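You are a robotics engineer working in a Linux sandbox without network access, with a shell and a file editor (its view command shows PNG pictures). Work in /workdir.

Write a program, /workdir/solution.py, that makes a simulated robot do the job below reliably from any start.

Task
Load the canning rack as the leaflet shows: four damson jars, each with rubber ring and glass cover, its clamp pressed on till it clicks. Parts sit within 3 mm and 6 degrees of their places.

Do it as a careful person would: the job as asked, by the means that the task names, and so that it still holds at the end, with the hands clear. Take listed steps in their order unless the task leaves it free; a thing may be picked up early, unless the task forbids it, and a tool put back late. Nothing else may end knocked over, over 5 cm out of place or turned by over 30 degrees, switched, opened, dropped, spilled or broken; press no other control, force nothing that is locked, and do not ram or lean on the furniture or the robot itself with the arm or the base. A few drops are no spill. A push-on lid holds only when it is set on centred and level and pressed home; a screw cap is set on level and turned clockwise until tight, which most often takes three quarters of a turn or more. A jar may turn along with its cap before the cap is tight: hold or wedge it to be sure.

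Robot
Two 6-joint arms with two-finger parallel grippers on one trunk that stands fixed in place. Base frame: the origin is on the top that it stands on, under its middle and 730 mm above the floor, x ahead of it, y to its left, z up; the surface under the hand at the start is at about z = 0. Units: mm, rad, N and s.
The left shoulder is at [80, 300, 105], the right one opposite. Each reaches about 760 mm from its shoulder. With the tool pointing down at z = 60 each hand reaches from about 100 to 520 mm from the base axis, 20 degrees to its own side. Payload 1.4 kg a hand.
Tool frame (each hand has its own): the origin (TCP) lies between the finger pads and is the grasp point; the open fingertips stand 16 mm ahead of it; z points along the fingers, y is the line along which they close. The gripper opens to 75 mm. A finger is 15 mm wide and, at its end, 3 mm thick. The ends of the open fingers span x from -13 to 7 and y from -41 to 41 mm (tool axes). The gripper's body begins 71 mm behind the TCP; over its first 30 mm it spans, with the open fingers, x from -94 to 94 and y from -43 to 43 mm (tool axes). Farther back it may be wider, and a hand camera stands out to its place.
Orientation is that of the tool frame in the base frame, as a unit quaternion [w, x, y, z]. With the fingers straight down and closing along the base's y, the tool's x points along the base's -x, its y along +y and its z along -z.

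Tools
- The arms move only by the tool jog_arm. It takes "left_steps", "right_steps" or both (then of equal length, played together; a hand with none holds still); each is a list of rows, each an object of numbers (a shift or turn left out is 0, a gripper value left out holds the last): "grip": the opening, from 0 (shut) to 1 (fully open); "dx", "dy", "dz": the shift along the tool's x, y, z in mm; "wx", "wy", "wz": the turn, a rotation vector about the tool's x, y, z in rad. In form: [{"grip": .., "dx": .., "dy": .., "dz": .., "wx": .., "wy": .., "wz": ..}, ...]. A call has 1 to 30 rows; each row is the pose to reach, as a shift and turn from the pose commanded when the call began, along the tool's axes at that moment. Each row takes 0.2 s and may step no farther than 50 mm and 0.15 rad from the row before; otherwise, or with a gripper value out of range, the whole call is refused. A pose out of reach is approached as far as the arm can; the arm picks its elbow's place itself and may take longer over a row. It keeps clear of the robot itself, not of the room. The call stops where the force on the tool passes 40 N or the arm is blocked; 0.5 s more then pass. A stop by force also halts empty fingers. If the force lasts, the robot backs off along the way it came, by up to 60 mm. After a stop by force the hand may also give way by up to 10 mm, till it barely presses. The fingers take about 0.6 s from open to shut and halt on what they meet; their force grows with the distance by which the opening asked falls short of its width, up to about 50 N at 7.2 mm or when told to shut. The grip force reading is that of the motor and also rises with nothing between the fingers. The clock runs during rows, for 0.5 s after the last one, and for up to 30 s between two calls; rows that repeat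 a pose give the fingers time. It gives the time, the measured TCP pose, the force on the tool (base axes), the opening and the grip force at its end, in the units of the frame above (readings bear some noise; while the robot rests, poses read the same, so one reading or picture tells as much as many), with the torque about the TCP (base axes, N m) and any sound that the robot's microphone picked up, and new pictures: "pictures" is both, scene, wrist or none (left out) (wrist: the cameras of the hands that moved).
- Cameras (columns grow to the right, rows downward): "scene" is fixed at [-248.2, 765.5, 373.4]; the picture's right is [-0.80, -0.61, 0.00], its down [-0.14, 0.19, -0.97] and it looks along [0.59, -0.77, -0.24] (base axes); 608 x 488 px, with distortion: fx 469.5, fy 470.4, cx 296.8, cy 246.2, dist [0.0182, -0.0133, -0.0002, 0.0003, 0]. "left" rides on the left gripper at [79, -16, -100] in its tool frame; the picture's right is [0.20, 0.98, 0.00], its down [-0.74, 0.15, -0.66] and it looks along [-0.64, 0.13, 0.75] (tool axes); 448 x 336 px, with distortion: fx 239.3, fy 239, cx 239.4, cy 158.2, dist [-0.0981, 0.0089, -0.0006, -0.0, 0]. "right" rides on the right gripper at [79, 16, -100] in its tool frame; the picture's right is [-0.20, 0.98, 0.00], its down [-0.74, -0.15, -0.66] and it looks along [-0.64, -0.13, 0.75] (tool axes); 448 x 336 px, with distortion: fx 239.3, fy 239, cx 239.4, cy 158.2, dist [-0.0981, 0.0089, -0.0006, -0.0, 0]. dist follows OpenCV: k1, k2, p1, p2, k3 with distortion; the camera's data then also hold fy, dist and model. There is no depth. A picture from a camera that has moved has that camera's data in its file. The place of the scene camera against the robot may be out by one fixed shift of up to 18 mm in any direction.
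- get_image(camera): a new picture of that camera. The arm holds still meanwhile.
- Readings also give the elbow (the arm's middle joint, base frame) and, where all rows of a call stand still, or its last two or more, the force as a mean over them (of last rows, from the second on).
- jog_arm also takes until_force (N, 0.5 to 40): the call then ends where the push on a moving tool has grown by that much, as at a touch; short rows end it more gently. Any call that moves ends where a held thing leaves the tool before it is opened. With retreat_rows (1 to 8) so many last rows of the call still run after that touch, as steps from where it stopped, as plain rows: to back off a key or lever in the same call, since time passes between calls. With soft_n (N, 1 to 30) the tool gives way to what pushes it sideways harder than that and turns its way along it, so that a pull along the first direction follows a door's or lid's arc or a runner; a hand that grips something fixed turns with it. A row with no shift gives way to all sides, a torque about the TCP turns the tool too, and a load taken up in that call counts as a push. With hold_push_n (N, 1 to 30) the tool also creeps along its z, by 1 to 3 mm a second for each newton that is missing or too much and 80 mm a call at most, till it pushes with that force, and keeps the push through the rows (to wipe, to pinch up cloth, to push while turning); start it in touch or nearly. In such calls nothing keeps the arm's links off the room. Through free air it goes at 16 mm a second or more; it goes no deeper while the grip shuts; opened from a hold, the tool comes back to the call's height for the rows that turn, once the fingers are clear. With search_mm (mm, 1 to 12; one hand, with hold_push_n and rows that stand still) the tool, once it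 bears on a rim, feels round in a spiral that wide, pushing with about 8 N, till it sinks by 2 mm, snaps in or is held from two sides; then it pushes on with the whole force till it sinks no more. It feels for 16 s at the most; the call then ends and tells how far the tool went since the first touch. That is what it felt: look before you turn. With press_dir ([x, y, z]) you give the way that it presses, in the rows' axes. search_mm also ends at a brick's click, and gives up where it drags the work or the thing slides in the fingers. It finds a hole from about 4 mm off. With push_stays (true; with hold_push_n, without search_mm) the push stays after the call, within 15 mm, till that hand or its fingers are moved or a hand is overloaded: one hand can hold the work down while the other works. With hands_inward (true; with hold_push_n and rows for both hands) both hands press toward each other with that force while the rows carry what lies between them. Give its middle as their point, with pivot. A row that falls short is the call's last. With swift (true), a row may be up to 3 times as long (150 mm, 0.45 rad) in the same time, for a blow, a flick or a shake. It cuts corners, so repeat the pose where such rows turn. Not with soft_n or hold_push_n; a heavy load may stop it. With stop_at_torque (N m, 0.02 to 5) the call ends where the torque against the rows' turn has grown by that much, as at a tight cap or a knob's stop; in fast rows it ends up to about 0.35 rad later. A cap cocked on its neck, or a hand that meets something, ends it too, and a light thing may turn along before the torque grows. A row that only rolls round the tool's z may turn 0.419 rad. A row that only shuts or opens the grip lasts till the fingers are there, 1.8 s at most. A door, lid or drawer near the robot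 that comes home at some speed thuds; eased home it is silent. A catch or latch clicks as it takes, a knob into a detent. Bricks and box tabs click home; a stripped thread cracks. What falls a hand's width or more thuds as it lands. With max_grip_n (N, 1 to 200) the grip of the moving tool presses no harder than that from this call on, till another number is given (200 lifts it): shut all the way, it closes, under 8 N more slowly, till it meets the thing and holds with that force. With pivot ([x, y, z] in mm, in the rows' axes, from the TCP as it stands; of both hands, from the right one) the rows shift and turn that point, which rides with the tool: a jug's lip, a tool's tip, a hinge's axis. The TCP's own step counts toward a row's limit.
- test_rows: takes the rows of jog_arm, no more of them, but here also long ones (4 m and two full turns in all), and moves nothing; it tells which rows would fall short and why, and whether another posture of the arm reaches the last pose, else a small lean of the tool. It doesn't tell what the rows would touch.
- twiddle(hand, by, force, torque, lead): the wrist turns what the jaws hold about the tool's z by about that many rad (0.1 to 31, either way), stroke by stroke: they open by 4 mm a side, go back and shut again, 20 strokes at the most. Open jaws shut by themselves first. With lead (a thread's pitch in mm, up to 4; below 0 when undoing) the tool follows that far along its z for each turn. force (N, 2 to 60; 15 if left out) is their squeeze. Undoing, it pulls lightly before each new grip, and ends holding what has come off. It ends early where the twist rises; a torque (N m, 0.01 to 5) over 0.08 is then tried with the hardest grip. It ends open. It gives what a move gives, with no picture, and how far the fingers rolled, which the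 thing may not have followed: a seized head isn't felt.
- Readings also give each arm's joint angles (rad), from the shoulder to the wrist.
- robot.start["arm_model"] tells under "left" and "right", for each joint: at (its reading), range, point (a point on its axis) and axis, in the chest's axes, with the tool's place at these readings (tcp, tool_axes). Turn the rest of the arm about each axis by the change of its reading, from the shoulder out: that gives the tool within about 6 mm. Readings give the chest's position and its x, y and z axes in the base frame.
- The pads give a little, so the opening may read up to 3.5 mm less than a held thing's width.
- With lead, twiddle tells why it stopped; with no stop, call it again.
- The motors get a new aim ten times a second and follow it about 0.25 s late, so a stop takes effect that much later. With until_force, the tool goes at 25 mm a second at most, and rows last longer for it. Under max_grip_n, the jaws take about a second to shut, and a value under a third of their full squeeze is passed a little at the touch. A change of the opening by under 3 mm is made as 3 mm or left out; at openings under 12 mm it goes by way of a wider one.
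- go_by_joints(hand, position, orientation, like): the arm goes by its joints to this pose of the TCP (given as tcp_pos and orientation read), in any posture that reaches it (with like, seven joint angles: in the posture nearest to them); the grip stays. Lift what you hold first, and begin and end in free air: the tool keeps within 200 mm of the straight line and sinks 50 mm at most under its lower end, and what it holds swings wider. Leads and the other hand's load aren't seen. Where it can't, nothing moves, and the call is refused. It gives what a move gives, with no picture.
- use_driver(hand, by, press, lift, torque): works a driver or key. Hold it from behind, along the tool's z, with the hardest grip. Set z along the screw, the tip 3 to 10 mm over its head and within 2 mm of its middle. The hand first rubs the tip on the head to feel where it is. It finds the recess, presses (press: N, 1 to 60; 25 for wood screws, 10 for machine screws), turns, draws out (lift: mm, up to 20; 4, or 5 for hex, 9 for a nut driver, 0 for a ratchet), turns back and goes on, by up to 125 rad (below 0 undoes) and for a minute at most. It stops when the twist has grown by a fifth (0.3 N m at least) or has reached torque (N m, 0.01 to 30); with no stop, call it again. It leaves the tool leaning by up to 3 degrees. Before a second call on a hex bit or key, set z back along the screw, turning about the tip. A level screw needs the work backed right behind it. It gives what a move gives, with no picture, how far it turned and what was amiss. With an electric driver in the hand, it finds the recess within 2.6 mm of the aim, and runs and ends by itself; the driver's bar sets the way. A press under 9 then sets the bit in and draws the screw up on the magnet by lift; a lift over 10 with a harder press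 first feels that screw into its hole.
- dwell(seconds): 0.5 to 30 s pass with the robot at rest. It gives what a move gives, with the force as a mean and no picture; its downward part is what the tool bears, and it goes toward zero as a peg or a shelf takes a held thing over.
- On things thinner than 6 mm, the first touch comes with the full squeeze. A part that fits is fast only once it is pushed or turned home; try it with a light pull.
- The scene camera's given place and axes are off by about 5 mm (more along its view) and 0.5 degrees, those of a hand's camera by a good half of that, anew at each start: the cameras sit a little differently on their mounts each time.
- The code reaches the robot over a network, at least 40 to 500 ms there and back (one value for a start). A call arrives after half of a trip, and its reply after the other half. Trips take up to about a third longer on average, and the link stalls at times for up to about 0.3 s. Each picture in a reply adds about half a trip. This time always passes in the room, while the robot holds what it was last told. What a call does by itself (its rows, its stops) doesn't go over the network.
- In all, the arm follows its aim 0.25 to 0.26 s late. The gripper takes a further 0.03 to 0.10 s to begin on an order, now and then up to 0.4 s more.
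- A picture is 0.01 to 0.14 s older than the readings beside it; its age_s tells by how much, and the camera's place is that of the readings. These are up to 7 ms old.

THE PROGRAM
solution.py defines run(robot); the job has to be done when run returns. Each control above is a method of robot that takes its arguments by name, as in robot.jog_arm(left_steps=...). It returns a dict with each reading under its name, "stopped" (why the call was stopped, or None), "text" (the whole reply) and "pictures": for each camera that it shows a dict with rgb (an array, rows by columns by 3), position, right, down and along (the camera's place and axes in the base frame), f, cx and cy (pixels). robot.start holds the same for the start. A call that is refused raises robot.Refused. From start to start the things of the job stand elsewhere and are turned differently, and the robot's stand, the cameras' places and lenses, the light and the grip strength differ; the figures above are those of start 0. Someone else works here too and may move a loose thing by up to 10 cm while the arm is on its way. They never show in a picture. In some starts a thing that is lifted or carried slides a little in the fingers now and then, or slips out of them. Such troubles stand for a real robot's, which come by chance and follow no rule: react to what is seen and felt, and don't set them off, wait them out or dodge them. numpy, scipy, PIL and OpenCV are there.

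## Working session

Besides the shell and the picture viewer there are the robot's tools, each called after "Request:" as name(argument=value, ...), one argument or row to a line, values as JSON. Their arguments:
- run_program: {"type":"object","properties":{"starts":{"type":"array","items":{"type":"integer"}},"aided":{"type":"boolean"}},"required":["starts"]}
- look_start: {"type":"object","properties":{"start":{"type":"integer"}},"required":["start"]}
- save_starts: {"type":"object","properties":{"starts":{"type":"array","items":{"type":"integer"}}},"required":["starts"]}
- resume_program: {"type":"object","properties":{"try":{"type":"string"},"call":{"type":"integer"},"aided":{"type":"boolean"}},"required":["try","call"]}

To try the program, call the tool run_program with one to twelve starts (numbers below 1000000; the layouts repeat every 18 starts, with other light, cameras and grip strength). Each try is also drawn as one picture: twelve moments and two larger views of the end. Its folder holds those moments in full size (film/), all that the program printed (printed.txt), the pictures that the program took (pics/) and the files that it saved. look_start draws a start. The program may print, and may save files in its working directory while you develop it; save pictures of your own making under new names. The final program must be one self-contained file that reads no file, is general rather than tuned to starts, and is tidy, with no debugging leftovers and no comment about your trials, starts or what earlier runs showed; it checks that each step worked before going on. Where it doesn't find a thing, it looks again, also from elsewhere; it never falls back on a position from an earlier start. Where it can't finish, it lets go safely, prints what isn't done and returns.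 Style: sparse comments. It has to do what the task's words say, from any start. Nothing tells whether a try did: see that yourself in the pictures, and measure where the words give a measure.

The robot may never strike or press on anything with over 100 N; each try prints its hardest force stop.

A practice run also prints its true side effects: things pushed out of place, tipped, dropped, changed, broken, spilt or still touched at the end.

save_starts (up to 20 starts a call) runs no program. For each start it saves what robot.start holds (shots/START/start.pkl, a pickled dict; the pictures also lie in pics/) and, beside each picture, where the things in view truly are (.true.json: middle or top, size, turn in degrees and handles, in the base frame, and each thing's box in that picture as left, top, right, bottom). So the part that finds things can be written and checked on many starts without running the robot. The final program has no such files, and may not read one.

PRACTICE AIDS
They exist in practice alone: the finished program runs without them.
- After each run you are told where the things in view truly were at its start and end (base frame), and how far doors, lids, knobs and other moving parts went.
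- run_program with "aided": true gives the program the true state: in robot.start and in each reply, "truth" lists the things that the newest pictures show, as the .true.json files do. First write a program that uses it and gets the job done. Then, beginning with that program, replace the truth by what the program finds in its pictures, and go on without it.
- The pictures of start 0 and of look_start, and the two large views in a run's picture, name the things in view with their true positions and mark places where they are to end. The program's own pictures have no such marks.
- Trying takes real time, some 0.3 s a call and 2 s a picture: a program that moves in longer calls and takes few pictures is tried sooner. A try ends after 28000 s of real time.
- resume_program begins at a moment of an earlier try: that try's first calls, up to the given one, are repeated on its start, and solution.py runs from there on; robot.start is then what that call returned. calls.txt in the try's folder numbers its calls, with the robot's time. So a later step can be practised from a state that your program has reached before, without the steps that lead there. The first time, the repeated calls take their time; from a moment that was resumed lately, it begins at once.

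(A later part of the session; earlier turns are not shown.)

```bash
cd /workdir && ls && wc -l src/* && cat src/j_job.py
```

```text
__pycache__
dev
pics
runs
shots
solution.py
src
start0
v
   196 src/a_kin.py
   251 src/b_arm.py
   219 src/c_view.py
   148 src/d_rack.py
   135 src/e_room.py
   277 src/f_things.py
   177 src/g_bench.py
   179 src/h_find.py
   102 src/h_plan.py
   256 src/i_hands.py
   392 src/j_job.py
    11 src/z_run.py
  2343 total


# ------------------------------------------------------------------ the job

STEPS = (Jar, Ring, Cover, Clamp)
PRESSES = (12., 20., 27., 34.)


def shows_cover(view, clamp_seat):
    """Whether a jar's mouth has the cover's green tint rather than the damsons' purple."""
    uv = view.project(apply(clamp_seat, np.concatenate([circle(radius, -7, 5 * radius) for radius in range(2, 15, 2)])))
    r, g, _ = (sample(view.log, uv) - view.arm.tint)[view.without_held().open_at(uv)].T
    say('cover seen', len(g), len(g) and np.percentile(g - r, 20))
    return len(g) < 20 or np.percentile(g - r, 20) > -.18


def jar_follows(before, after, clamp_seat):
    """Whether the top of a jar has kept its place before the camera, rather than in the room."""
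    points = apply(clamp_seat, np.concatenate([circle(28.5, z, 90) for z in range(-28, -8, 2)]))
    points = points[unit(points - pos(clamp_seat))[:, :2] @ unit((pos(before.camera) - pos(clamp_seat))[:2]) > 0]
    uv, still = before.project(points), after.project(points)
    free = before.without_held()
    seen = free.open_at(uv) & free.open_at(still)
    old, new = (cv2.GaussianBlur(view.log, (0, 0), 1.5) for view in (before, after))
    along, behind = (np.abs(sample(new, at) - sample(old, uv))[seen].sum() for at in (uv, still))
    say('follows', seen.sum(), along, behind)
    return along < behind


class Loader(Hands):
    def __init__(self, robot):
        super().__init__(robot)
        self.upset, self.tries = set(), Counter()

    def loose(self, kind):
        return [thing for thing in self.things if isinstance(thing, kind) and thing.cup is None]

    def lacking(self, kind):
        return len(CUPS) - sum(isinstance(thing, kind) for thing in self.things)

    def collect(self, kind, views, confirm=True):
        """Adds the parts of a kind that the views show and that are not yet known."""
        views = [self.unobstructed(view) for view in views]
        places = self.spots(kind, views, self.lacking(kind) + kind.decoys)
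        found = [self.recognise(kind, place, views, kind.reach) for place in places]
        for thing, score, _ in sorted(found, key=lambda f: -f[1]):
            if score > kind.likely - .08: say('found', thing.name, score, thing.middle, thing.tilt)
            if self.lacking(kind) and all(norm(thing.middle - other.middle) > 34 for other in self.things):
                if score > kind.likely - .07 and self.inspect(thing, .05) if confirm else score > kind.likely:
                    self.things.append(thing)
                    self.note_stand(thing)

    def note_stand(self, thing):
        foot = thing.middle * [1, 1, 0]
        if all(fixture.distance(foot + 20 * UP) > 15 for fixture in self.fixtures):
            if isinstance(thing, Ring) and thing.on_stand:
                self.fixtures.append(Solid(frame(foot), BOARD_Z, 29.5, 33))
            elif isinstance(thing, Cover) and thing.level and 20 < thing.T[2, 3] < 26:
                self.fixtures.append(Solid(frame(foot), BOARD_Z, 26, 19))

    def survey(self):
        views = self.tune() + self.views_of(self.ground(30, 110), (250, 320), 3)
        self.balance(views)
        for kind in STEPS:
            self.collect(kind, views, confirm=False)
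        for kind in STEPS:
            self.search(kind)

    def search(self, kind, near=None):
        """Looks for lacking parts, first round a place, then all over the bench."""
        ground = self.ground(25, 130)
        areas = [ground[::2], ground] if near is None else [ground[norm((ground - near)[:, :2]) < 135], ground]
        for points in areas:
            self.unknown_height = 85. * bool(self.lacking(Jar))
            if self.lacking(kind) and len(points):
                self.collect(kind, self.views_of(points, (225, 290), 3))
        self.unknown_height = 0.

    def seat(self, kind, cup):
        return self.rack @ frame(CUPS[cup] + kind.seat * UP, about(2, np.pi / 2))

    def stack(self, cup):
        """The parts that are in their places on a cup, from the jar up."""
        return sorted((thing for thing in self.things if thing.cup == cup), key=lambda thing: thing.seat)

    def lying_on(self, cup):
        axis = pos(self.seat(Jar, cup))
        return [thing for thing in self.loose(Thing) if norm((thing.middle - axis)[:2]) < 45]

    def rack_views(self, thing):
        """Close views of a part on the rack, each corrected by where it has the rack."""
        return [view.shifted(pos(thing.T) - pos(self.as_seen(view, thing.T))) for view in self.close_views(thing)]

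    def sits_well(self, thing, goal, leeway):
        """Measures from several sides how a part sits on the rack."""
        thing.T = goal
        for _ in range(2):
            views = self.rack_views(thing)
            T, share = seek(thing, views, goal, [4, 4, 2, 6, 6, 0], pos(goal))
            if share > thing.plain:
                break
        for view in views: note('fit', n=view.n, kind=thing.name, T=T)
        thing.T, shift = T, pos(T) - pos(goal)
        say('check', thing.name, shift, thing.tilt, share, TRUTH(thing, self.arms[0], 0, 1))
        if share < thing.plain:
            thing.T = goal
            raise Missing(f'the {thing.name} is not in its place')
        return np.all(np.array([norm(shift[:2]), shift[2], thing.tilt]) < leeway * np.array(thing.allowed))

    def square_up(self, thing, cup):
        """Shuts the fingers across a jar's flange: lightly to centre what lies on it, firmly to centre the jar."""
        middle, under = pos(self.seat(Ring, cup)), self.stack(cup) + [thing]
        clamped = any(isinstance(other, Clamp) for other in under)
        headings = [yaw for yaw in range(0, 360, 15) if not (clamped and 0 < abs(wrap(yaw, 180)) < 45)]
        axes = rot(self.rack) @ np.array([tool_axes(*a) for a in product(headings, (0, 12, 24, 34))])
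        tools = frame(middle - (FINGERTIP - 7) * axes[..., 2], axes)
        offset = pos(thing.T) - middle - 20 * thing.T[:3, 2] * (not clamped)
        aside = 1 - np.abs(axes[:, :2, 1] @ unit(offset[:2]))
        costs = [self.effort(arm, tools, OPENING, under) + 8 * aside for arm in self.arms]
        side, k = np.unravel_index(np.argmin(costs), np.shape(costs))
        arm, tool = self.arms[side], tools[k]
        if np.isinf(np.min(costs)):
            raise Trouble(f'no way to centre the {thing.name}')
        say('square up', arm.side, axes[k][:, 1], aside[k], clamped)
        arm.grip(OPENING)
        self.hover(arm, tool, self.space(arm), 40 + 8 * clamped)
        self.descend(arm, self.as_seen(arm.look(), tool), 20 + 8 * clamped)
        arm.grip(54, 30 if clamped else 8)
        self.let_go(arm, OPENING, 40 + 8 * clamped)

    def confirm(self, thing, cup):
        """Counts a part as loaded once it is seen to sit well, centring it if it needs that."""
        goal = self.seat(type(thing), cup)
        thing.cup = None
        for k in range(5):
            if self.sits_well(thing, goal, 1 + k / 12):
                thing.T, thing.cup = shifted(goal, (pos(thing.T) - pos(goal)) * [.7, .7, 0]), cup
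                self.upset.discard(cup)
                return
            if k == 4 or isinstance(thing, Jar) or norm(pos(thing.T) - pos(goal)) > 9:
                raise Trouble(f'the {thing.name} does not sit well')
            self.square_up(thing, cup)

    def set_on(self, arm, thing, goal, cup):
        """Lowers a held part onto the rack."""
        for _ in range(3):
            tool = self.line_up(arm, thing, goal, on_rack=True)
            self.upset.add(cup)
            if isinstance(thing, Clamp) and not shows_cover(arm.view, goal):
                raise Trouble('the cover is not on the jar')
            if self.lower(arm, thing, tool, goal) < thing.standoff:
                return
            arm.ease()
            self.rise(arm, 14 + thing.sunk / 2)
        raise Trouble(f'the {thing.name} did not go home')

    @property
    def snapped(self):
        """Whether a clamp was heard to go on, and not to come off again."""
        return bool(self.sounds) and 'pop' not in self.sounds

    def press_home(self, arm, clamp, tool, forces):
        """Sets the held clamp on the cover from just above, and presses ever harder until it is heard."""
        arm.settle(arm.above(tool, 5), clamp.foot, across=.5, height=1.5, tilt=2, tries=16)
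        arm.sink(arm.pose[2, 3] - tool[2, 3] + 2.5, touching=True)
        say('set', apply(arm.pose, [clamp.foot])[0] - apply(tool, [clamp.foot])[0], arm.force, TRUTH(clamp, arm))
        for force in forces:
            if self.sounds:
                break
            resting, height = arm.read.copy(), arm.pose[2, 3]
            arm.press(pos(clamp.T), force * np.array([.3, .55, .8, 1, 1, 1]))
            sunk = height - arm.pose[2, 3]
            say('press', force, arm.force, sunk, self.sounds, TRUTH(clamp, arm))
            arm.send([resting] * 2)
            if sunk > 22:
                raise Trouble('there is nothing under the clamp')

    def pull_test(self, arm, clamp):
        """Raises the held clamp a little; if the jar comes along, sets it back and says so."""
        self.sounds.clear()
        arm.ease()
        before = arm.look()
        arm.straight(shifted(before.tool, 11 * UP), 6)
        fast = jar_follows(before, arm.look(), clamp.T)
        note('pull', before=before.n, after=arm.view.n, T=clamp.T, hold=clamp.hold)
        say('pull', fast, arm.pose[2, 3] - before.tool[2, 3], TRUTH(clamp, arm))
        if fast:
            arm.straight(shifted(before.tool, -2 * UP), 6, touching=True)
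        return fast and 'pop' not in self.sounds

    def fasten(self, arm, clamp):
        """Snaps a clamp on that is held on a cover, if need be a little to either side."""
        tool = clamp.T @ clamp.hold
        across = clamp.T[:3, 1] * np.sign(clamp.T[:3, 1] @ (pos(tool) - pos(tool @ arm.mount)))
        arm.grip(0)
        for step, stages in ((0, 3), (3.5, 3), (-3.5, 3), (0, 4)):
            if not self.snapped:
                self.sounds.clear()
                self.press_home(arm, clamp, shifted(tool, step * across), PRESSES[:stages])
            tool = shifted(tool, UP * (pos(arm.pose) - pos(tool)))
            if self.snapped or self.pull_test(arm, clamp):
                return
        raise Trouble('the clamp did not snap on')

    @contextmanager
    def minding(self, clamp):
        """Counts a clamp as loose again if it is heard to come off meanwhile."""
        self.sounds.clear()
        try:
            yield
        finally:
            if 'pop' in self.sounds:
                clamp.cup = None
                raise Trouble('the clamp came off again')

    def centre_clamped(self, cup):
        """Shifts a clamped jar in its cup, if its cover lies far from the cup's middle."""
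        cover, clamp = self.stack(cup)[-2:]
        goal = self.seat(Cover, cup)
        for k in range(4):
            cover.T = goal
            views = self.rack_views(cover)
            clamp.T, plain = seek(clamp, views, self.seat(Clamp, cup), [2.5, 2.5, 1, 2, 2, 2], pos(goal))
            views = [view.without(apply(clamp.T, clamp.corners)) for view in views]
            cover.T, share = seek(cover, views, goal, [2.5, 2.5, .5, 1, 1, 0], pos(goal))
            off = norm((pos(cover.T) - pos(goal))[:2])
            say('clamped', pos(clamp.T) - pos(self.seat(Clamp, cup)), plain, pos(cover.T) - pos(goal), share, TRUTH(cover, self.arms[0], 0, 1))
            if plain > clamp.plain and share > cover.sure:
                if off < 2.2 + .25 * k:
                    return
                if k < 3:
                    self.square_up(cover, cup)
        raise Trouble('it was not seen to sit well')

    def mount(self, thing, cup):
        """Brings a loose part to its place on the rack, and checks it there."""
        kind, stack = type(thing), self.stack(cup)
        goal = shifted(stack[-1].T, (kind.seat + kind.drop - stack[-1].seat) * UP) if stack else self.seat(Jar, cup)
        there = norm(pos(thing.T) - pos(self.seat(kind, cup))) < 9
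        if kind is Ring and there:
            return self.confirm(thing, cup)
        self.sounds.clear()
        if kind is Clamp and there and thing.apart(thing.T, goal) < 12:
            arm, k, tool, _ = self.plan(thing, goal)
            self.take(arm, thing, k, tool)
        else:
            arm = self.fetch(thing, goal)
            self.sounds.clear()
            self.set_on(arm, thing, goal, cup)
        if kind is not Clamp:
            self.release(arm)
            return self.confirm(thing, cup)
        self.fasten(arm, thing)
        thing.cup = cup
        with self.minding(thing):
            self.release(arm)

    def choose(self, kind, cup):
        """The loose part for a cup, with the cups that come after it in mind."""
        if not self.loose(kind):
            self.search(kind)
        things = self.loose(kind)
        if not things:
            raise Trouble(f'no {kind.name} was found')
        for thing in self.lying_on(cup):
            if thing in things:
                return thing
        for thing in things:
            thing.holds = kind.holds
        first = np.array([self.taking(thing)[0] for thing in things])[:, None]
        last = np.array([self.seating(things[0], self.seat(kind, later)) for later in range(cup, len(CUPS))])
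        costs = np.minimum(np.minimum((first + last).min((2, 3)), first.min((2, 3)) + 8), 30)
        costs[:, 0] += .2 * costs[:, 0] + [5 * thing.failures - 99 for thing in things]
        rows, columns = linear_sum_assignment(costs)
        return things[rows[columns.argmin()]]

    def hemmed_in(self, thing):
        """Whether the loaded jars would keep the hands from a part."""
        top = Clamp.seat + Clamp.high + 8
        loaded = [Solid(self.seat(Jar, cup), 0, top, Clamp.radius + 4) for cup in range(len(CUPS))]
        now = self.taking(thing)[0].min()
        self.fixtures += loaded
        later = self.taking(thing)[0].min()
        del self.fixtures[-len(loaded):]
        return later > now + 3

    def make_way(self):
        """Moves the parts that could not be taken later."""
        for _ in range(6):
            thing = next(filter(self.hemmed_in, self.loose((Ring, Cover, Clamp))), None)
            if thing is None:
                return
            try:
                if self.relocate(thing):
                    self.fetch(thing, self.seat(type(thing), 0), direct=False)
            except Trouble:
                self.free_hands()

    def clear(self, kind, cup):
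        """Takes strays off a cup, and after a mishap there checks the part that the next is to lie on."""
        for thing in self.lying_on(cup):
            if (kind is Cover or not isinstance(thing, kind)) and self.relocate(thing):
                self.fetch(thing, self.seat(type(thing), cup), direct=False)
        if cup in self.upset and self.stack(cup) and not self.lying_on(cup):
            self.confirm(self.stack(cup)[-1], cup)

    def load(self, kind, cup):
        """One try at getting a part of a kind onto a cup."""
        self.clear(kind, cup)
        thing = self.choose(kind, cup)
        if not self.relocate(thing):
            raise Missing(f'the {kind.name} went missing')
        try:
            self.mount(thing, cup)
        except Trouble:
            thing.failures += 1
            self.free_hands()
            if thing.cup is None:
                self.relocate(thing)
            raise

    def relocate(self, thing):
        """Makes sure of how a loose part lies, and searches for it if it is gone."""
        if self.inspect(thing, .04 * min(thing.failures, 3)):
            return True
        say('GONE', thing.name, thing.middle)
        self.things.remove(thing)
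        self.search(type(thing), thing.middle)
        return False

    def free_hands(self):
        for arm in self.arms:
            if arm.aim is not None:
                arm.shunned.append(arm.aim)
            with suppress(Trouble):
                arm.ease()
                if arm.held:
                    self.set_aside(arm)
                elif arm.aim is not None:
                    self.rise(arm, 25)
            self.let_go(arm, OPENING, 0)

    def fill(self):
        """Loads the cups layer by layer, going back to a layer if a part of it comes off."""
        while True:
            steps = [(len(self.stack(cup)), cup) for cup in range(len(CUPS))]
            steps = [step for step in steps if step[0] < len(STEPS) and self.tries[step] < 10]
            if not steps:
                return
            layer, cup = min(steps)
            self.tries[layer, cup] += 1
            try:
                self.load(STEPS[layer], cup)
            except Trouble as trouble:
                print(f'A try at the {STEPS[layer].name} for cup {cup + 1} failed: {trouble}.')
                self.free_hands()
            keep(self)

    def finish(self, cup):
        for _ in range(2):
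            if len(self.stack(cup)) < len(STEPS):
                return
            try:
                with self.minding(self.stack(cup)[-1]):
                    return self.centre_clamped(cup)
            except Trouble as trouble:
                print(f'A try at centring the jar in cup {cup + 1} failed: {trouble}.')
                self.free_hands()
                self.fill()
        print(f'Not done: the jar in cup {cup + 1} may be off centre.')

    def work(self):
        self.survey()
        keep(self)
        self.make_way()
        self.fill()
        for cup in range(len(CUPS)):
            self.finish(cup)

    def withdraw(self):
        self.free_hands()
        for arm in sorted(self.arms, key=lambda arm: -norm(arm.angles - arm.parked)):
            try:
                self.park(arm)
            except Trouble:
                self.rise(arm, 100)

    def report(self):
        for cup in range(len(CUPS)):
            lacking = [kind.name for kind in STEPS[len(self.stack(cup)):]]
            if lacking:
                print(f'Not done: cup {cup + 1} lacks its {", ".join(lacking)}.')
```

```bash
cd /workdir && cat src/i_hands.py
```

```text
# ------------------------------------------------------- taking and placing

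SLIDE = (6, 0, 7, 0, 12, 0)


def in_hand(thing, view):
    """The hold as the camera shows it, and how well that fits."""
    start, pivot = view.tool @ inv(thing.hold), apply(view.tool, [[0, 0, 10]])[0]
    firm, slid = (seek(thing, [view], start, np.kron(np.eye(2), rot(view.tool)) * slack, pivot)
                  for slack in (thing.slack, np.maximum(thing.slack, SLIDE)))
    T, share = slid if slid[1] > firm[1] + .14 else firm
    if slid[1] > firm[1] + .14: say('SLID', firm[1], slid[1])
    return inv(T) @ view.tool, share


class Hands(Planner):
    def hover(self, arm, tool, space, rise):
        """Brings the hand to a pose over a tool frame, no higher than it can reach."""
        for part in (1, .85, .7):
            over = shifted(tool, part * rise * way_out(tool))
            a = arm.solve(over)
            if arm.room(a) > -.02 and space.clearance(a) > 0:
                self.park(self.other(arm))
                try:
                    self.travel(arm, a, space)
                finally:
                    arm.aim = tool
                arm.settle(over, across=2.5, height=3, tilt=2, tries=2)
                return over
        arm.shunned.append(tool)
        raise Trouble('no room for the hand')

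    def depth_in(self, thing, tool):
        """How far the open fingers have to rise to clear a part."""
        up = way_out(tool)
        tips = apply(tool, [[x, 0, FINGERTIP] for x in (-6.5, 6.5)])
        return (apply(thing.T, thing.corners) @ up).max() - (tips @ up).min()

    def approach(self, arm, thing, tool, gap):
        """Brings open fingers to a tool frame at a part, going by a look from just above."""
        hold = inv(thing.T) @ tool
        if abs(arm.gap - gap) > 3:
            arm.grip(gap)
        depth = min(self.depth_in(thing, tool), thing.high - thing.low + 8)
        self.hover(arm, tool, self.space(arm), depth + 20)
        view = arm.look()
        T, share = seek(thing, [view], thing.T, self.doubt(thing, 3), thing.middle)
        say('locate', thing.name, share, 'moved', pos(T) - pos(thing.T), 'to', pos(T))
        note('fit', n=view.n, kind=thing.name, T=T)
        if share < thing.sure:
            raise Missing(f'the {thing.name} is not there')
        change, thing.T = inv(thing.T) @ T, T
        tool = T @ hold
        changed = norm(pos(change)) > 5 or norm(turn_vec(rot(change))) > .15
        if changed or np.isinf(self.effort(arm, tool[None], gap, [thing], 2)):
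            raise Moved(f'the {thing.name} lies otherwise')
        self.descend(arm, tool, depth)
        return tool, depth

    def descend(self, arm, tool, depth):
        for left in (depth + 3, depth / 2, 0):
            goal = shifted(tool, left * way_out(tool))
            free = arm.straight(goal, 10)
            if free:
                arm.settle(goal, (0, 0, 10), across=.9, height=1.2 if left == 0 else 2.5, tilt=1.5, tries=6)
            if not free or (norm(arm.force) > TOUCH and norm(pos(goal) - pos(arm.pose)) > 2.5):
                say('blocked', left, pos(goal) - pos(arm.pose), arm.force, arm.torque)
                raise Trouble('the hand met something')
        arm.ease()

    def take(self, arm, thing, k, tool):
        """Grips a part by one of its holds."""
        tool, depth = self.approach(arm, thing, tool, thing.holds.gaps[k])
        if isinstance(thing, Ring) and thing.T[2, 3] - self.floor(thing.middle) < 2 and thing.level:
            arm.sink(3.5, touching=True)
            arm.ease()
            tool = shifted(tool, UP * (pos(arm.pose) - pos(tool)))
        off = inv(tool) @ arm.pose
        thing.width = thing.holds.widths[k]
        arm.grip(0, thing.squeeze)
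        say('shut', arm.gap, 'off', pos(off), np.degrees(turn_vec(rot(off))), TRUTH(thing, arm))
        if abs(arm.gap - thing.width) > 2.5 + thing.width / 20:
            self.let_go(arm, thing.holds.gaps[k], depth + 15)
            raise Missing(f'the fingers missed the {thing.name}')
        thing.hold = inv(thing.T) @ tool @ frame(pos(off) * [1, 0, 1], about(1, turn_vec(rot(off))[1]))
        arm.held = thing

    def let_go(self, arm, gap, rise):
        arm.ease()
        if arm.held:
            arm.held.hold = arm.held = None
        if abs(arm.gap - gap) > 1:
            arm.grip(gap)
        if rise:
            self.rise(arm, rise)

    def rise(self, arm, height):
        for part in (1, .6, .3):
            goal = shifted(arm.pose, part * height * way_out(arm.pose))
            if np.all(arm.room(arm.line(arm.pose, goal)[1:]) > -.05):
                return arm.straight(goal, 10)

    def setting(self, arm, thing, goal, near=None):
        """The tool frame that sets a held part at its goal, if need be with the part a little askew."""
        turns = thing.turns if near is None else thing.fine_turns
        for askew in (0, 2, 4, 7, 10):
            leans = moved(goal, np.c_[np.zeros((8, 3)), circle(askew, 0, 8)], pos(goal))[:8 if askew else 1]
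            tools = (leans[:, None] @ turns @ thing.hold).reshape(-1, 4, 4)
            change = 0 if near is None else norm(turn_vec(rot(tools) @ rot(near).T))
            if near is not None:
                tools, change = tools[np.argsort(change)[:150]], np.sort(change)[:150]
            cost = self.effort(arm, tools, arm.gap + 8, [thing], 3) + 8 * change
            if cost.min() < np.inf:
                return tools[cost.argmin()]
        raise Trouble(f'the {thing.name} lies awkwardly in the hand')

    def as_seen(self, view, goal, otherwise=None):
        """A frame on the rack, corrected by where a view has the rack."""
        T = track_rack(view.without_held(), self.rack)
        if T is None:
            return goal if otherwise is None else otherwise
        return shifted(goal, pos(T @ inv(self.rack) @ goal) - pos(goal))

    def line_up(self, arm, thing, goal, on_rack=False):
        """Hovers with a held part over its goal; returns the tool frame that will set it there."""
        tool = self.setting(arm, thing, goal)
        for _ in range(3):
            self.hover(arm, tool, self.space(arm, [thing], held=held_balls(thing)), thing.sunk * on_rack + 22)
            view = arm.look()
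            seen, share = in_hand(thing, view)
            say('in hand', share, pos(inv(thing.hold) @ seen), np.degrees(turn_vec(rot(inv(thing.hold) @ seen))), 'gap', arm.gap, 'at', (view.tool @ inv(seen) @ np.r_[thing.centre, 1])[:3], TRUTH(thing, arm))
            note('fit', n=view.n, kind=thing.name, T=view.tool @ inv(seen))
            if share > thing.sure:
                thing.hold = seen
            before, tool = tool, self.setting(arm, thing, self.as_seen(view, goal) if on_rack else goal, tool)
            if norm(turn_vec(rot(tool) @ rot(before).T)) < .08 and norm(pos(tool) - pos(before)) < 8:
                break
        return tool

    def lower(self, arm, thing, tool, goal=None):
        """Lowers a held part that is lined up; returns by how much it stays too high.

        With a goal on the rack, the aim is corrected once more from just above."""
        def height():
            return (apply(arm.pose, [thing.foot]) - apply(tool, [thing.foot]))[0, 2]

        sunk = 0. if goal is None else thing.sunk
        start = arm.above(shifted(tool, sunk * UP), 4.5)
        arm.straight(shifted(start, 2 * UP), 8)
        if goal is not None:
            arm.settle(start, thing.foot, across=1.5, height=2, tilt=1.5, tries=4)
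            aimed = tool @ inv(thing.hold)
            shift = pos(self.as_seen(arm.look(), goal, aimed)) - pos(aimed)
            say('second look', shift)
            start, tool = shifted(start, shift), shifted(tool, shift)
        arm.settle(start, thing.foot, across=.5, height=1.3, tilt=1.5, tries=18)
        say('entry', apply(arm.pose, [thing.foot])[0] - apply(start, [thing.foot])[0], 'want', pos(tool @ inv(thing.hold)), TRUTH(thing, arm))
        if norm(arm.force) < TOUCH:
            arm.sink(height() - sunk + 2.5, touching=True)
        if sunk > 7 and norm(arm.force) < TOUCH:
            arm.straight(shifted(tool, (sunk - 7) * UP), 6, touching=True)
            say('probe', height() - sunk + 7, arm.force)
        if sunk and norm(arm.force) < TOUCH and (sunk < 7 or height() < sunk - 2.5):
            arm.straight(shifted(tool, -2.5 * UP), 6, touching=True)
        say('down', apply(arm.pose, [thing.foot])[0] - apply(tool, [thing.foot])[0], arm.force, TRUTH(thing, arm))
        thing.T = tool @ inv(thing.hold)
        return height()

    def put(self, arm, thing, rest):
        """Lowers a held part onto the bench; tells whether it got down."""
        return self.lower(arm, thing, self.line_up(arm, thing, rest)) < 7.5

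    def release(self, arm):
        self.let_go(arm, min(arm.gap + (6 if arm.gap < 8 else 14), OPENING), self.depth_in(arm.held, arm.pose) + 20)

    def unseat(self, ring, goal):
        """Tips a ring over its stand's boss, which leaves no room for a finger inside it."""
        choices = []
        for arm, k, flip, lean in product(self.arms, range(4), (0, 180), (-15, 0, 15)):
            axes = rot(self.rack) @ about(2, k * np.pi / 2)
            R = axes @ tool_axes(0, lean, flip)
            tool = frame(ring.middle - 8.5 * R[:, 2], R)
            tipped, leaning = (frame(ring.middle + axes @ [0, -10.3, lift], axes @ about(0, np.radians(tilt)))
                               for lift, tilt in ((5, 15), (0, 28)))
            tipped = tipped @ inv(frame(ring.middle, axes)) @ tool
            leaning = leaning @ frame(-ring.centre)
            cost = self.effort(arm, np.array([tool, tipped]), OPENING, [ring]).sum()
            if cost < np.inf:
                first, last = self.ways(arm, ring, np.array([leaning, goal]))[0]
                cost += np.min(first + np.minimum(last, 2 * RELAY_COST))
            choices.append((cost, arm, tool, tipped, leaning, axes[:, 1]))
        cost, arm, tool, tipped, leaning, raised = min(choices, key=lambda c: c[0])
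        say('unseat', cost, arm.side, raised)
        if np.isinf(cost):
            raise Trouble('no way to take the ring')
        before = ring.middle
        self.approach(arm, ring, tool, OPENING)
        arm.grip(55, 6)
        tipped = shifted(tipped, pos(arm.pose) - pos(tool))
        arm.straight(shifted(tipped, 10.3 * raised), 6)
        arm.settle(shifted(tipped, 10.3 * raised), (0, 0, 8.5), across=2.5, height=1.2, tilt=2.5, tries=2)
        say('tipped', arm.gap, TRUTH(ring, arm))
        arm.straight(tipped, 2, touching=True)
        say('shifted', arm.gap, pos(arm.pose) - pos(tipped), TRUTH(ring, arm))
        self.let_go(arm, OPENING, 30)
        ring.T = shifted(leaning, ring.middle - before)
        if not self.inspect(ring):
            raise Missing('the ring is not there')

    def fetch(self, thing, goal, direct=True):
        """Gets a part into a hand that can set it at its goal, putting it down on the way if no one hold will do.

        If it is not to go there directly, it is left where it is first put down."""
        for _ in range(12):
            try:
                if thing.on_stand:
                    self.unseat(thing, goal)
                    continue
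                arm, k, tool, stop = self.plan(thing, goal, direct)
                say('---', thing.name, thing.middle, arm.side, 'hold', k, 'lean', angle_between(tool[:3, 2], -UP), 'stop', None if stop is None else (pos(stop), angle_between(stop[:3, 2], UP)))
                self.take(arm, thing, k, tool)
            except Moved:
                continue
            arm.straight(shifted(arm.pose, 25 * way_out(tool)), 10)
            if stop is None:
                return arm
            if not self.put(arm, thing, stop):
                self.fixtures.append(Solid(frame(pos(stop) * [1, 1, 0]), 0, 35, 25))
                raise Trouble(f'something is in the way of the {thing.name}')
            self.release(arm)
            if isinstance(thing, Ring) and not self.inspect(thing):
                raise Missing('the ring is not there')
            if not direct:
                return None
        raise Trouble(f'the {thing.name} did not get there')

    def set_aside(self, arm):
        """Puts down what a hand still holds, on a free place if it can."""
        thing = arm.held
        self.rise(arm, 30)
        rests = [thing.resting(place, R) for place in self.free_places(thing) for R in thing.rests]
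        costs = [self.effort(arm, rest @ thing.turns @ thing.hold, arm.gap + 14, [thing]).min() for rest in rests]
        for k in [k for k in np.argsort(costs)[:3] if costs[k] < np.inf]:
            try:
                if self.put(arm, thing, rests[k]):
                    return self.release(arm)
                arm.ease()
                self.rise(arm, 30)
            except Trouble:
                if not arm.held:
                    raise
        arm.sink(min(arm.pose[2, 3], 150), until_force=10.)
        thing.T = arm.pose @ inv(thing.hold)
        self.release(arm)
```

```bash
cd /workdir && awk '{n=$1+0} n>=1040 && n<=1100' runs/043_start121/out.txt | cut -c1-260 | head -60; head -3 runs/043_start121/out.txt | cut -c1-200
```

```text
[19] tune left 7 [379.29 -51.41  18.  ] [ 0.06  0.34 -0.16 -1.53  0.56 -3.53]
[34] tune right 14 [378.25 -50.1   18.  ] [-0.07  0.58 -0.43 -0.61 -0.06  1.35]
[100] found jar 0.93 [482.84 377.27  47.07] 0.01
```

```bash
cd /workdir && cat src/f_things.py
```

```text
# ---------------------------------------------------------------- the parts
# Round parts have their frame under their middle, a clamp under the middle of its back.

ORANGE = np.array([.85, -.95, .1])
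PURPLE = np.array([.3, -1.3, .4])
GREEN = np.array([-1., 1., 0])
NEAR, FAR = 1, -1
FINGERTIP = 15.5


def round_outline(eye, circles, walls):
    """Outline of a turned shape seen from eye; the steps are those on going inwards."""
    parts = []
    for radius, z, side, step in circles:
        rows = along_circle(radius, z, step if eye[2] > z else -step)
        facing = unit(rows[:, :2]) @ eye[:2] - radius
        parts.append(rows[(facing * side >= 0)])
    for radius, low, high, step in walls:
        if norm(eye[:2]) > radius + 8:
            for side in (-1, 1):
                t = np.arctan2(eye[1], eye[0]) + side * np.arccos(radius / norm(eye[:2]))
                ends = [[radius * np.cos(t), radius * np.sin(t), z] for z in (low, high)[::side]]
                parts.append(along_lines(ends, step))
    return np.concatenate(parts)


class Holds:
    """Ways to take a part: tool frames in the part's frame, with the part's width there and a cost."""

    def __init__(self, rows):
        tips, axes, self.widths, self.costs = map(np.array, zip(*rows))
        self.gaps = np.where(self.widths < 8, 10, np.minimum(self.widths + 18, OPENING))
        self.frames = frame(tips - FINGERTIP * axes[..., 2], axes)

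    def picked(self, indices):
        holds = copy(self)
        holds.__dict__ = {name: values[indices] for name, values in vars(self).items()}
        return holds

    def varied(self, shallower):
        """These holds, followed by some that lean a little otherwise or go less deep."""
        changes = np.array([frame([0, 0, FINGERTIP - back], about(1, np.radians(lean))) @ frame([0, 0, -FINGERTIP])
                            for back, lean in product((0, shallower), (0, -4, 4, -8, 8, -12, 12))])
        holds = self.picked(np.tile(np.arange(len(self.costs)), len(changes)))
        holds.frames = (self.frames @ changes[:, None]).reshape(-1, 4, 4)
        holds.costs[len(self.costs):] += 1
        return holds


class Thing:
    """A part. Each kind states:

    low, high, radius: its size; holds, mass, squeeze: how it is gripped;
    rests: how it may be put down; postures, leans: how it may be found lying;
    usual_level, faint, likely, decoys, reach: where and how keenly it is sought;
    sure, plain: the share of its outline that has to show near the hand and on the rack;
    slack: how far it may sit off its hold; seat: its height over the plate;
    sunk: how deep it goes into or over what is below; drop: how far over its seat it is let go;
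    standoff: how much too high it may stop; allowed: shift, lift and tilt that pass on the rack."""

    turns, fine_turns = (frame(R=about(2, np.arange(n) * 2 * np.pi / n)) for n in (24, 360))
    strict, decoys, reach, drop, on_stand = .7, 1, 15, 0., False

    def __init__(self, T):
        self.T = T
        self.cup = self.hold = self.width = None
        self.failures = 0

    @property
    def centre(self):
        return np.array([0, 0, (self.low + self.high) / 2])

    @property
    def middle(self):
        return apply(self.T, [self.centre])[0]

    @property
    def tilt(self):
        return angle_between(self.T[:3, 2], UP)

    @property
    def level(self):
        return abs(wrap(self.tilt, 90)) < 4

    @property
    def on_rack(self):
        """Whether it lies on one of the rack's jars."""
        return self.hold is None and self.middle[2] > 75

    @property
    def foot(self):
        """The middle of its underside, in the frame of the tool that holds it."""
        return apply(inv(self.hold), [[0, 0, self.low]])[0]

    @property
    def corners(self):
        return np.r_[circle(self.radius, self.low, 12), circle(self.radius, self.high, 12)]

    @property
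    def skin(self):
        return np.concatenate([circle(self.radius - .8, z, 24) for z in (self.low, self.centre[2], self.high)])

    def apart(self, A, B):
        """About how far (mm) it would move from one frame to another, its symmetry aside."""
        C = inv(A) @ B
        axes = [1, 0, 1] if len(self.turns) == 2 else [0, 0, 1]
        spin = np.abs(np.abs(rot(C).diagonal()) * [1, 0, 0] + rot(C).diagonal() * [0, 0, 1] - 1) @ axes
        return norm(apply(C, [self.centre])[0] - self.centre) + self.radius * np.sqrt(2 * spin)

    def outline(self, view, T):
        return self.seen_from(apply(inv(T), [pos(view.camera)])[0])

    def score(self, view, T):
        return edge_score(view, self.outline(view, T), T[None], strict=self.strict)[0]

    def solid(self):
        return Solid(self.T, self.low, self.high, self.radius)

    def resting(self, place, R):
        """Its frame when turned by R, with its middle over a point and its lowest corner on that point's level."""
        p = np.asarray(place, float) - R @ self.centre
        p[..., 2] = np.asarray(place)[..., 2] - (self.corners @ R.swapaxes(-1, -2))[..., 2].min(-1)
        return frame(p, R)


def spun(count, R, lift=0, span=360):
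    return [(about(2, np.radians(span * k / count)) @ R, lift) for k in range(count)]


def jar_holds():
    for lean in (0, 10, 20, 30):
        R = tool_axes(0, lean)
        yield [0, 0, 60] + 14 * R[:, 2], R, 57, 0
    for lean in (-135, -112, -90, -68, -55, -50, -45, -40, -35, -20, 35, 40, 45, 50, 55, 68, 90, 112, 135):
        R = tool_axes(0, lean)
        yield [0, 0, 42 if abs(lean) < 60 else 34] + 11 * R[:, 2], R, 57, .3


class Jar(Thing):
    name, low, high, radius = 'jar', 0., 70., 29.
    holds, mass, squeeze = Holds(jar_holds()), .15, 40
    sure, slack = .28, [2, .4, 2.5, .5, 4, 0]
    rests = np.r_[[np.eye(3)], about(2, np.arange(8) * np.pi / 4) @ about(1, np.radians(88))]
    postures, leans = spun(1, np.eye(3)) + spun(30, rests[1]), (14,)
    usual_level, faint, likely = 45., .03, .25
    seat, sunk, standoff, plain, allowed = 0., CUP_HEIGHT, 6., .3, (3.5, 2, 4)

    def seen_from(self, eye):
        slant = angle_between(eye - [0, 0, 50], UP)
        circles = []
        if slant > 32:
            circles += [(27.3, 58, NEAR, -PURPLE * np.sign(eye[2] - 58))]
        if slant > 38:
            circles += [(26.2, 1.4, NEAR if eye[2] > 1 else FAR, PURPLE)]
        if slant < 68:
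            circles += [(19.2, 70, NEAR, PURPLE), (19.9, 61.5, FAR, PURPLE), (26.8, 58, FAR, PURPLE)]
        return round_outline(eye, circles, [(26.2, 4, 56, PURPLE)] * int(slant > 38))

    def score(self, view, T):
        """With the faint glass of the flange, which tells the mouth from the bottom."""
        eye = apply(inv(T), [pos(view.camera)])[0]
        side = FAR if eye[2] > 65 else NEAR
        circles = [(29, 65, side, GREEN)] + [(22, 70, side, GREEN)] * int(eye[2] > 20)
        glass = round_outline(eye, circles, [(29, 58, 65, GREEN)])
        return super().score(view, T) + .7 * edge_score(view, glass, T[None])[0]


def ring_holds():
    for lean, outer in product((0, 12, 24, 34), (-1, 1)):
        yield [0, 25.75 * outer, -2 + lean / 17], tool_axes(0, lean), 5.5, lean / 30
    for lean, outer in product((0, 10, 20), (-1, 1)):
        yield [0, 25.75 * outer, .1 + lean / 9], tool_axes(0, lean), 5.5, 4 + lean / 10


class Ring(Thing):
    name, low, high, radius = 'ring', 0., 2.5, 28.5
    holds, mass, squeeze = Holds(ring_holds()), 0, 12
    sure, slack = .33, [2.5, 1, 2, 7, 8, 7]
    rests = about(1, np.array([0.]))
    postures, leans = spun(1, rests[0]) + spun(1, rests[0], 14) + spun(8, about(1, .24)) + spun(12, about(1, .49)), ()
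    usual_level, faint, likely = 22., .004, .35
    seat, sunk, drop, standoff, plain, allowed = 65., 0., 10., 4., .4, (3.3, 1.2, 3)

    @property
    def on_stand(self):
        return self.tilt < 12 and 23 < self.middle[2] < 32

    def resting(self, place, R):
        return shifted(super().resting(place, R), 2.5 * UP)

    def seen_from(self, eye):
        under, over = (0, 2.5) if eye[2] > 1 else (2.5, 0)
        return round_outline(eye, [(28.5, under, NEAR, ORANGE), (28.5, over, FAR, ORANGE),
                                   (23, over, NEAR, -ORANGE), (23, under, FAR, -ORANGE)], [])


def cover_holds():
    for lean in (0, 10, 20, 30, 40):
        R = tool_axes(0, lean)
        yield [0, 0, 6] + (4.5 - lean / 10) * R[:, 2], R, 57.5, lean / 60


class Cover(Thing):
    name, low, high, radius = 'cover', 0., 11., 29.
    holds, mass, squeeze = Holds(cover_holds()), .04, 30
    sure, slack = .3, [2, .4, 2, 1, 4, 0]
    rests = about(1, np.array([0.]))
    postures, leans = spun(1, rests[0]) + spun(1, rests[0], 11) + spun(8, about(1, .3)), ()
    usual_level, faint, likely = 26., .003, .25
    seat, sunk, standoff, plain, allowed = 67., 2.5, 5.5, .42, (2.8, .8, 4)

    def seen_from(self, eye):
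        under, over = (0, 10) if eye[2] > 5 else (10, 0)
        if self.on_rack:
            return round_outline(eye, [(29, 9.3, FAR, GREEN)], [])
        return round_outline(eye, [(29, under, NEAR, GREEN), (29, over, FAR, GREEN)], [(29, 1, 9, GREEN)])


def clamp_sheets():
    side = np.array([[32.5, -23.5], [30.3, -19], [30.7, .6]])
    side = np.r_[side, side[::-1] * [-1, 1]]
    sheets = [[[a[0], -7, a[1]], [a[0], 7, a[1]], [b[0], 7, b[1]], [b[0], -7, b[1]]] for a, b in zip(side, side[1:])]
    sheets += [[[28.2, y, .6], [23.3, y, 9.5], [-23.3, y, 9.5], [-28.2, y, .6]] for y in (-6.6, 6.6)]
    edges = [along_lines([[x, y, z] for x, z in side], spacing=2) for y in (-7, 7)]
    edges += [along_lines(sheet, spacing=2) for sheet in sheets[5:]]
    edges += [along_lines([[x, -7, z], [x, 7, z]], spacing=2) for x, z in side[[0, 2, 3, 5]]]
    return np.array(sheets, float), np.concatenate(edges)


def clamp_holds():
    for size, side in product((0, 12, 24, 36, 54, 70, 90, 110, 126, 132, 138, 144, 160, 180), (-1, 1)):
        if side > 0 or size % 180:
            R = tool_axes(90, side * size)
            yield [0, 0, -9] + 4 * abs(np.cos(np.radians(2 * size))) * R[:, 2], R, 63, .3
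    for size in (-126, -110, -90, -70, -54, 54, 70, 90, 110, 126):
        R = tool_axes(90, size)
        yield [0, 0, -9] + (4 * abs(np.cos(np.radians(2 * size))) - 4) * R[:, 2], R, 63, 3
    for size, side in product((38, 42, 46, 52), (-1, 1)):
        yield [0, 0, -4.5], tool_axes(90, side * size), 63, .5
    for lean in (-24, -12, 0, 12, 24, 36):
        R = tool_axes(0, lean)
        yield [0, 0, 2 + abs(lean) / 10], R, 14, 0
    for lean, side in product((-36, -24, 0, 12, 24, 36, 44), (-1, 1)):
        R = about(0, side * np.pi / 2) @ tool_axes(0, lean)
        yield [0, 0, 4.8] + 4 * abs(np.cos(np.radians(2 * lean))) * R[:, 2], R, 10, 1


class Clamp(Thing):
    name, low, high, radius = 'clamp', -23.5, 9.5, 33.
    holds, mass, squeeze = Holds(clamp_holds()), 0, 35
    sure, slack = .3, [2, .5, 2, 1, 2, 1]
    turns = fine_turns = frame(R=about(2, np.array([0, np.pi])))
    upright, on_side, on_back = about(0, np.radians([0, 90, 180]))
    rests = np.array([R for R, _ in spun(6, upright, 0, 180) + spun(12, on_side) + spun(4, on_back, 0, 180)])
    postures = spun(30, on_side) + spun(15, upright, 0, 180) + spun(15, on_back, 0, 180)
    leans, strict, decoys, reach = (13, 26), 1.6, 6, 24
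    usual_level, faint, likely = 18., .01, .25
    seat, sunk, standoff, plain = 77., 23.5, 9., .3
    sheets, edges = clamp_sheets()
    skin = edges[::2, :3]
    corners = np.array([[x * s, y, z] for x, z in ((32.7, -23.5), (31.2, 1.2), (23.3, 9.5))
                        for s in (-1, 1) for y in (-7, 7)])

    def seen_from(self, eye):
        points = self.edges[:, :3]
        rays = unit(eye - points)
        normals = unit(np.cross(self.sheets[:, 1] - self.sheets[:, 0], self.sheets[:, 2] - self.sheets[:, 1]))
        far = np.sum((self.sheets[:, 0] - points[:, None]) * normals, -1) / (rays @ normals.T + 1e-9)
        hits = points[:, None] + far[..., None] * rays[:, None]
        inwards = unit(np.cross(normals[:, None], np.roll(self.sheets, -1, 1) - self.sheets))
        inside = np.all(np.sum((hits[:, :, None] - self.sheets) * inwards, -1) > -.5, -1)
        return self.edges[~np.any(inside & (far > 2), 1) & (norm(np.cross(rays, self.edges[:, 3:6])) > .3)]

    def solid(self):
        return Solid(self.T, self.low, self.high, 0, (32.5, 7))
```

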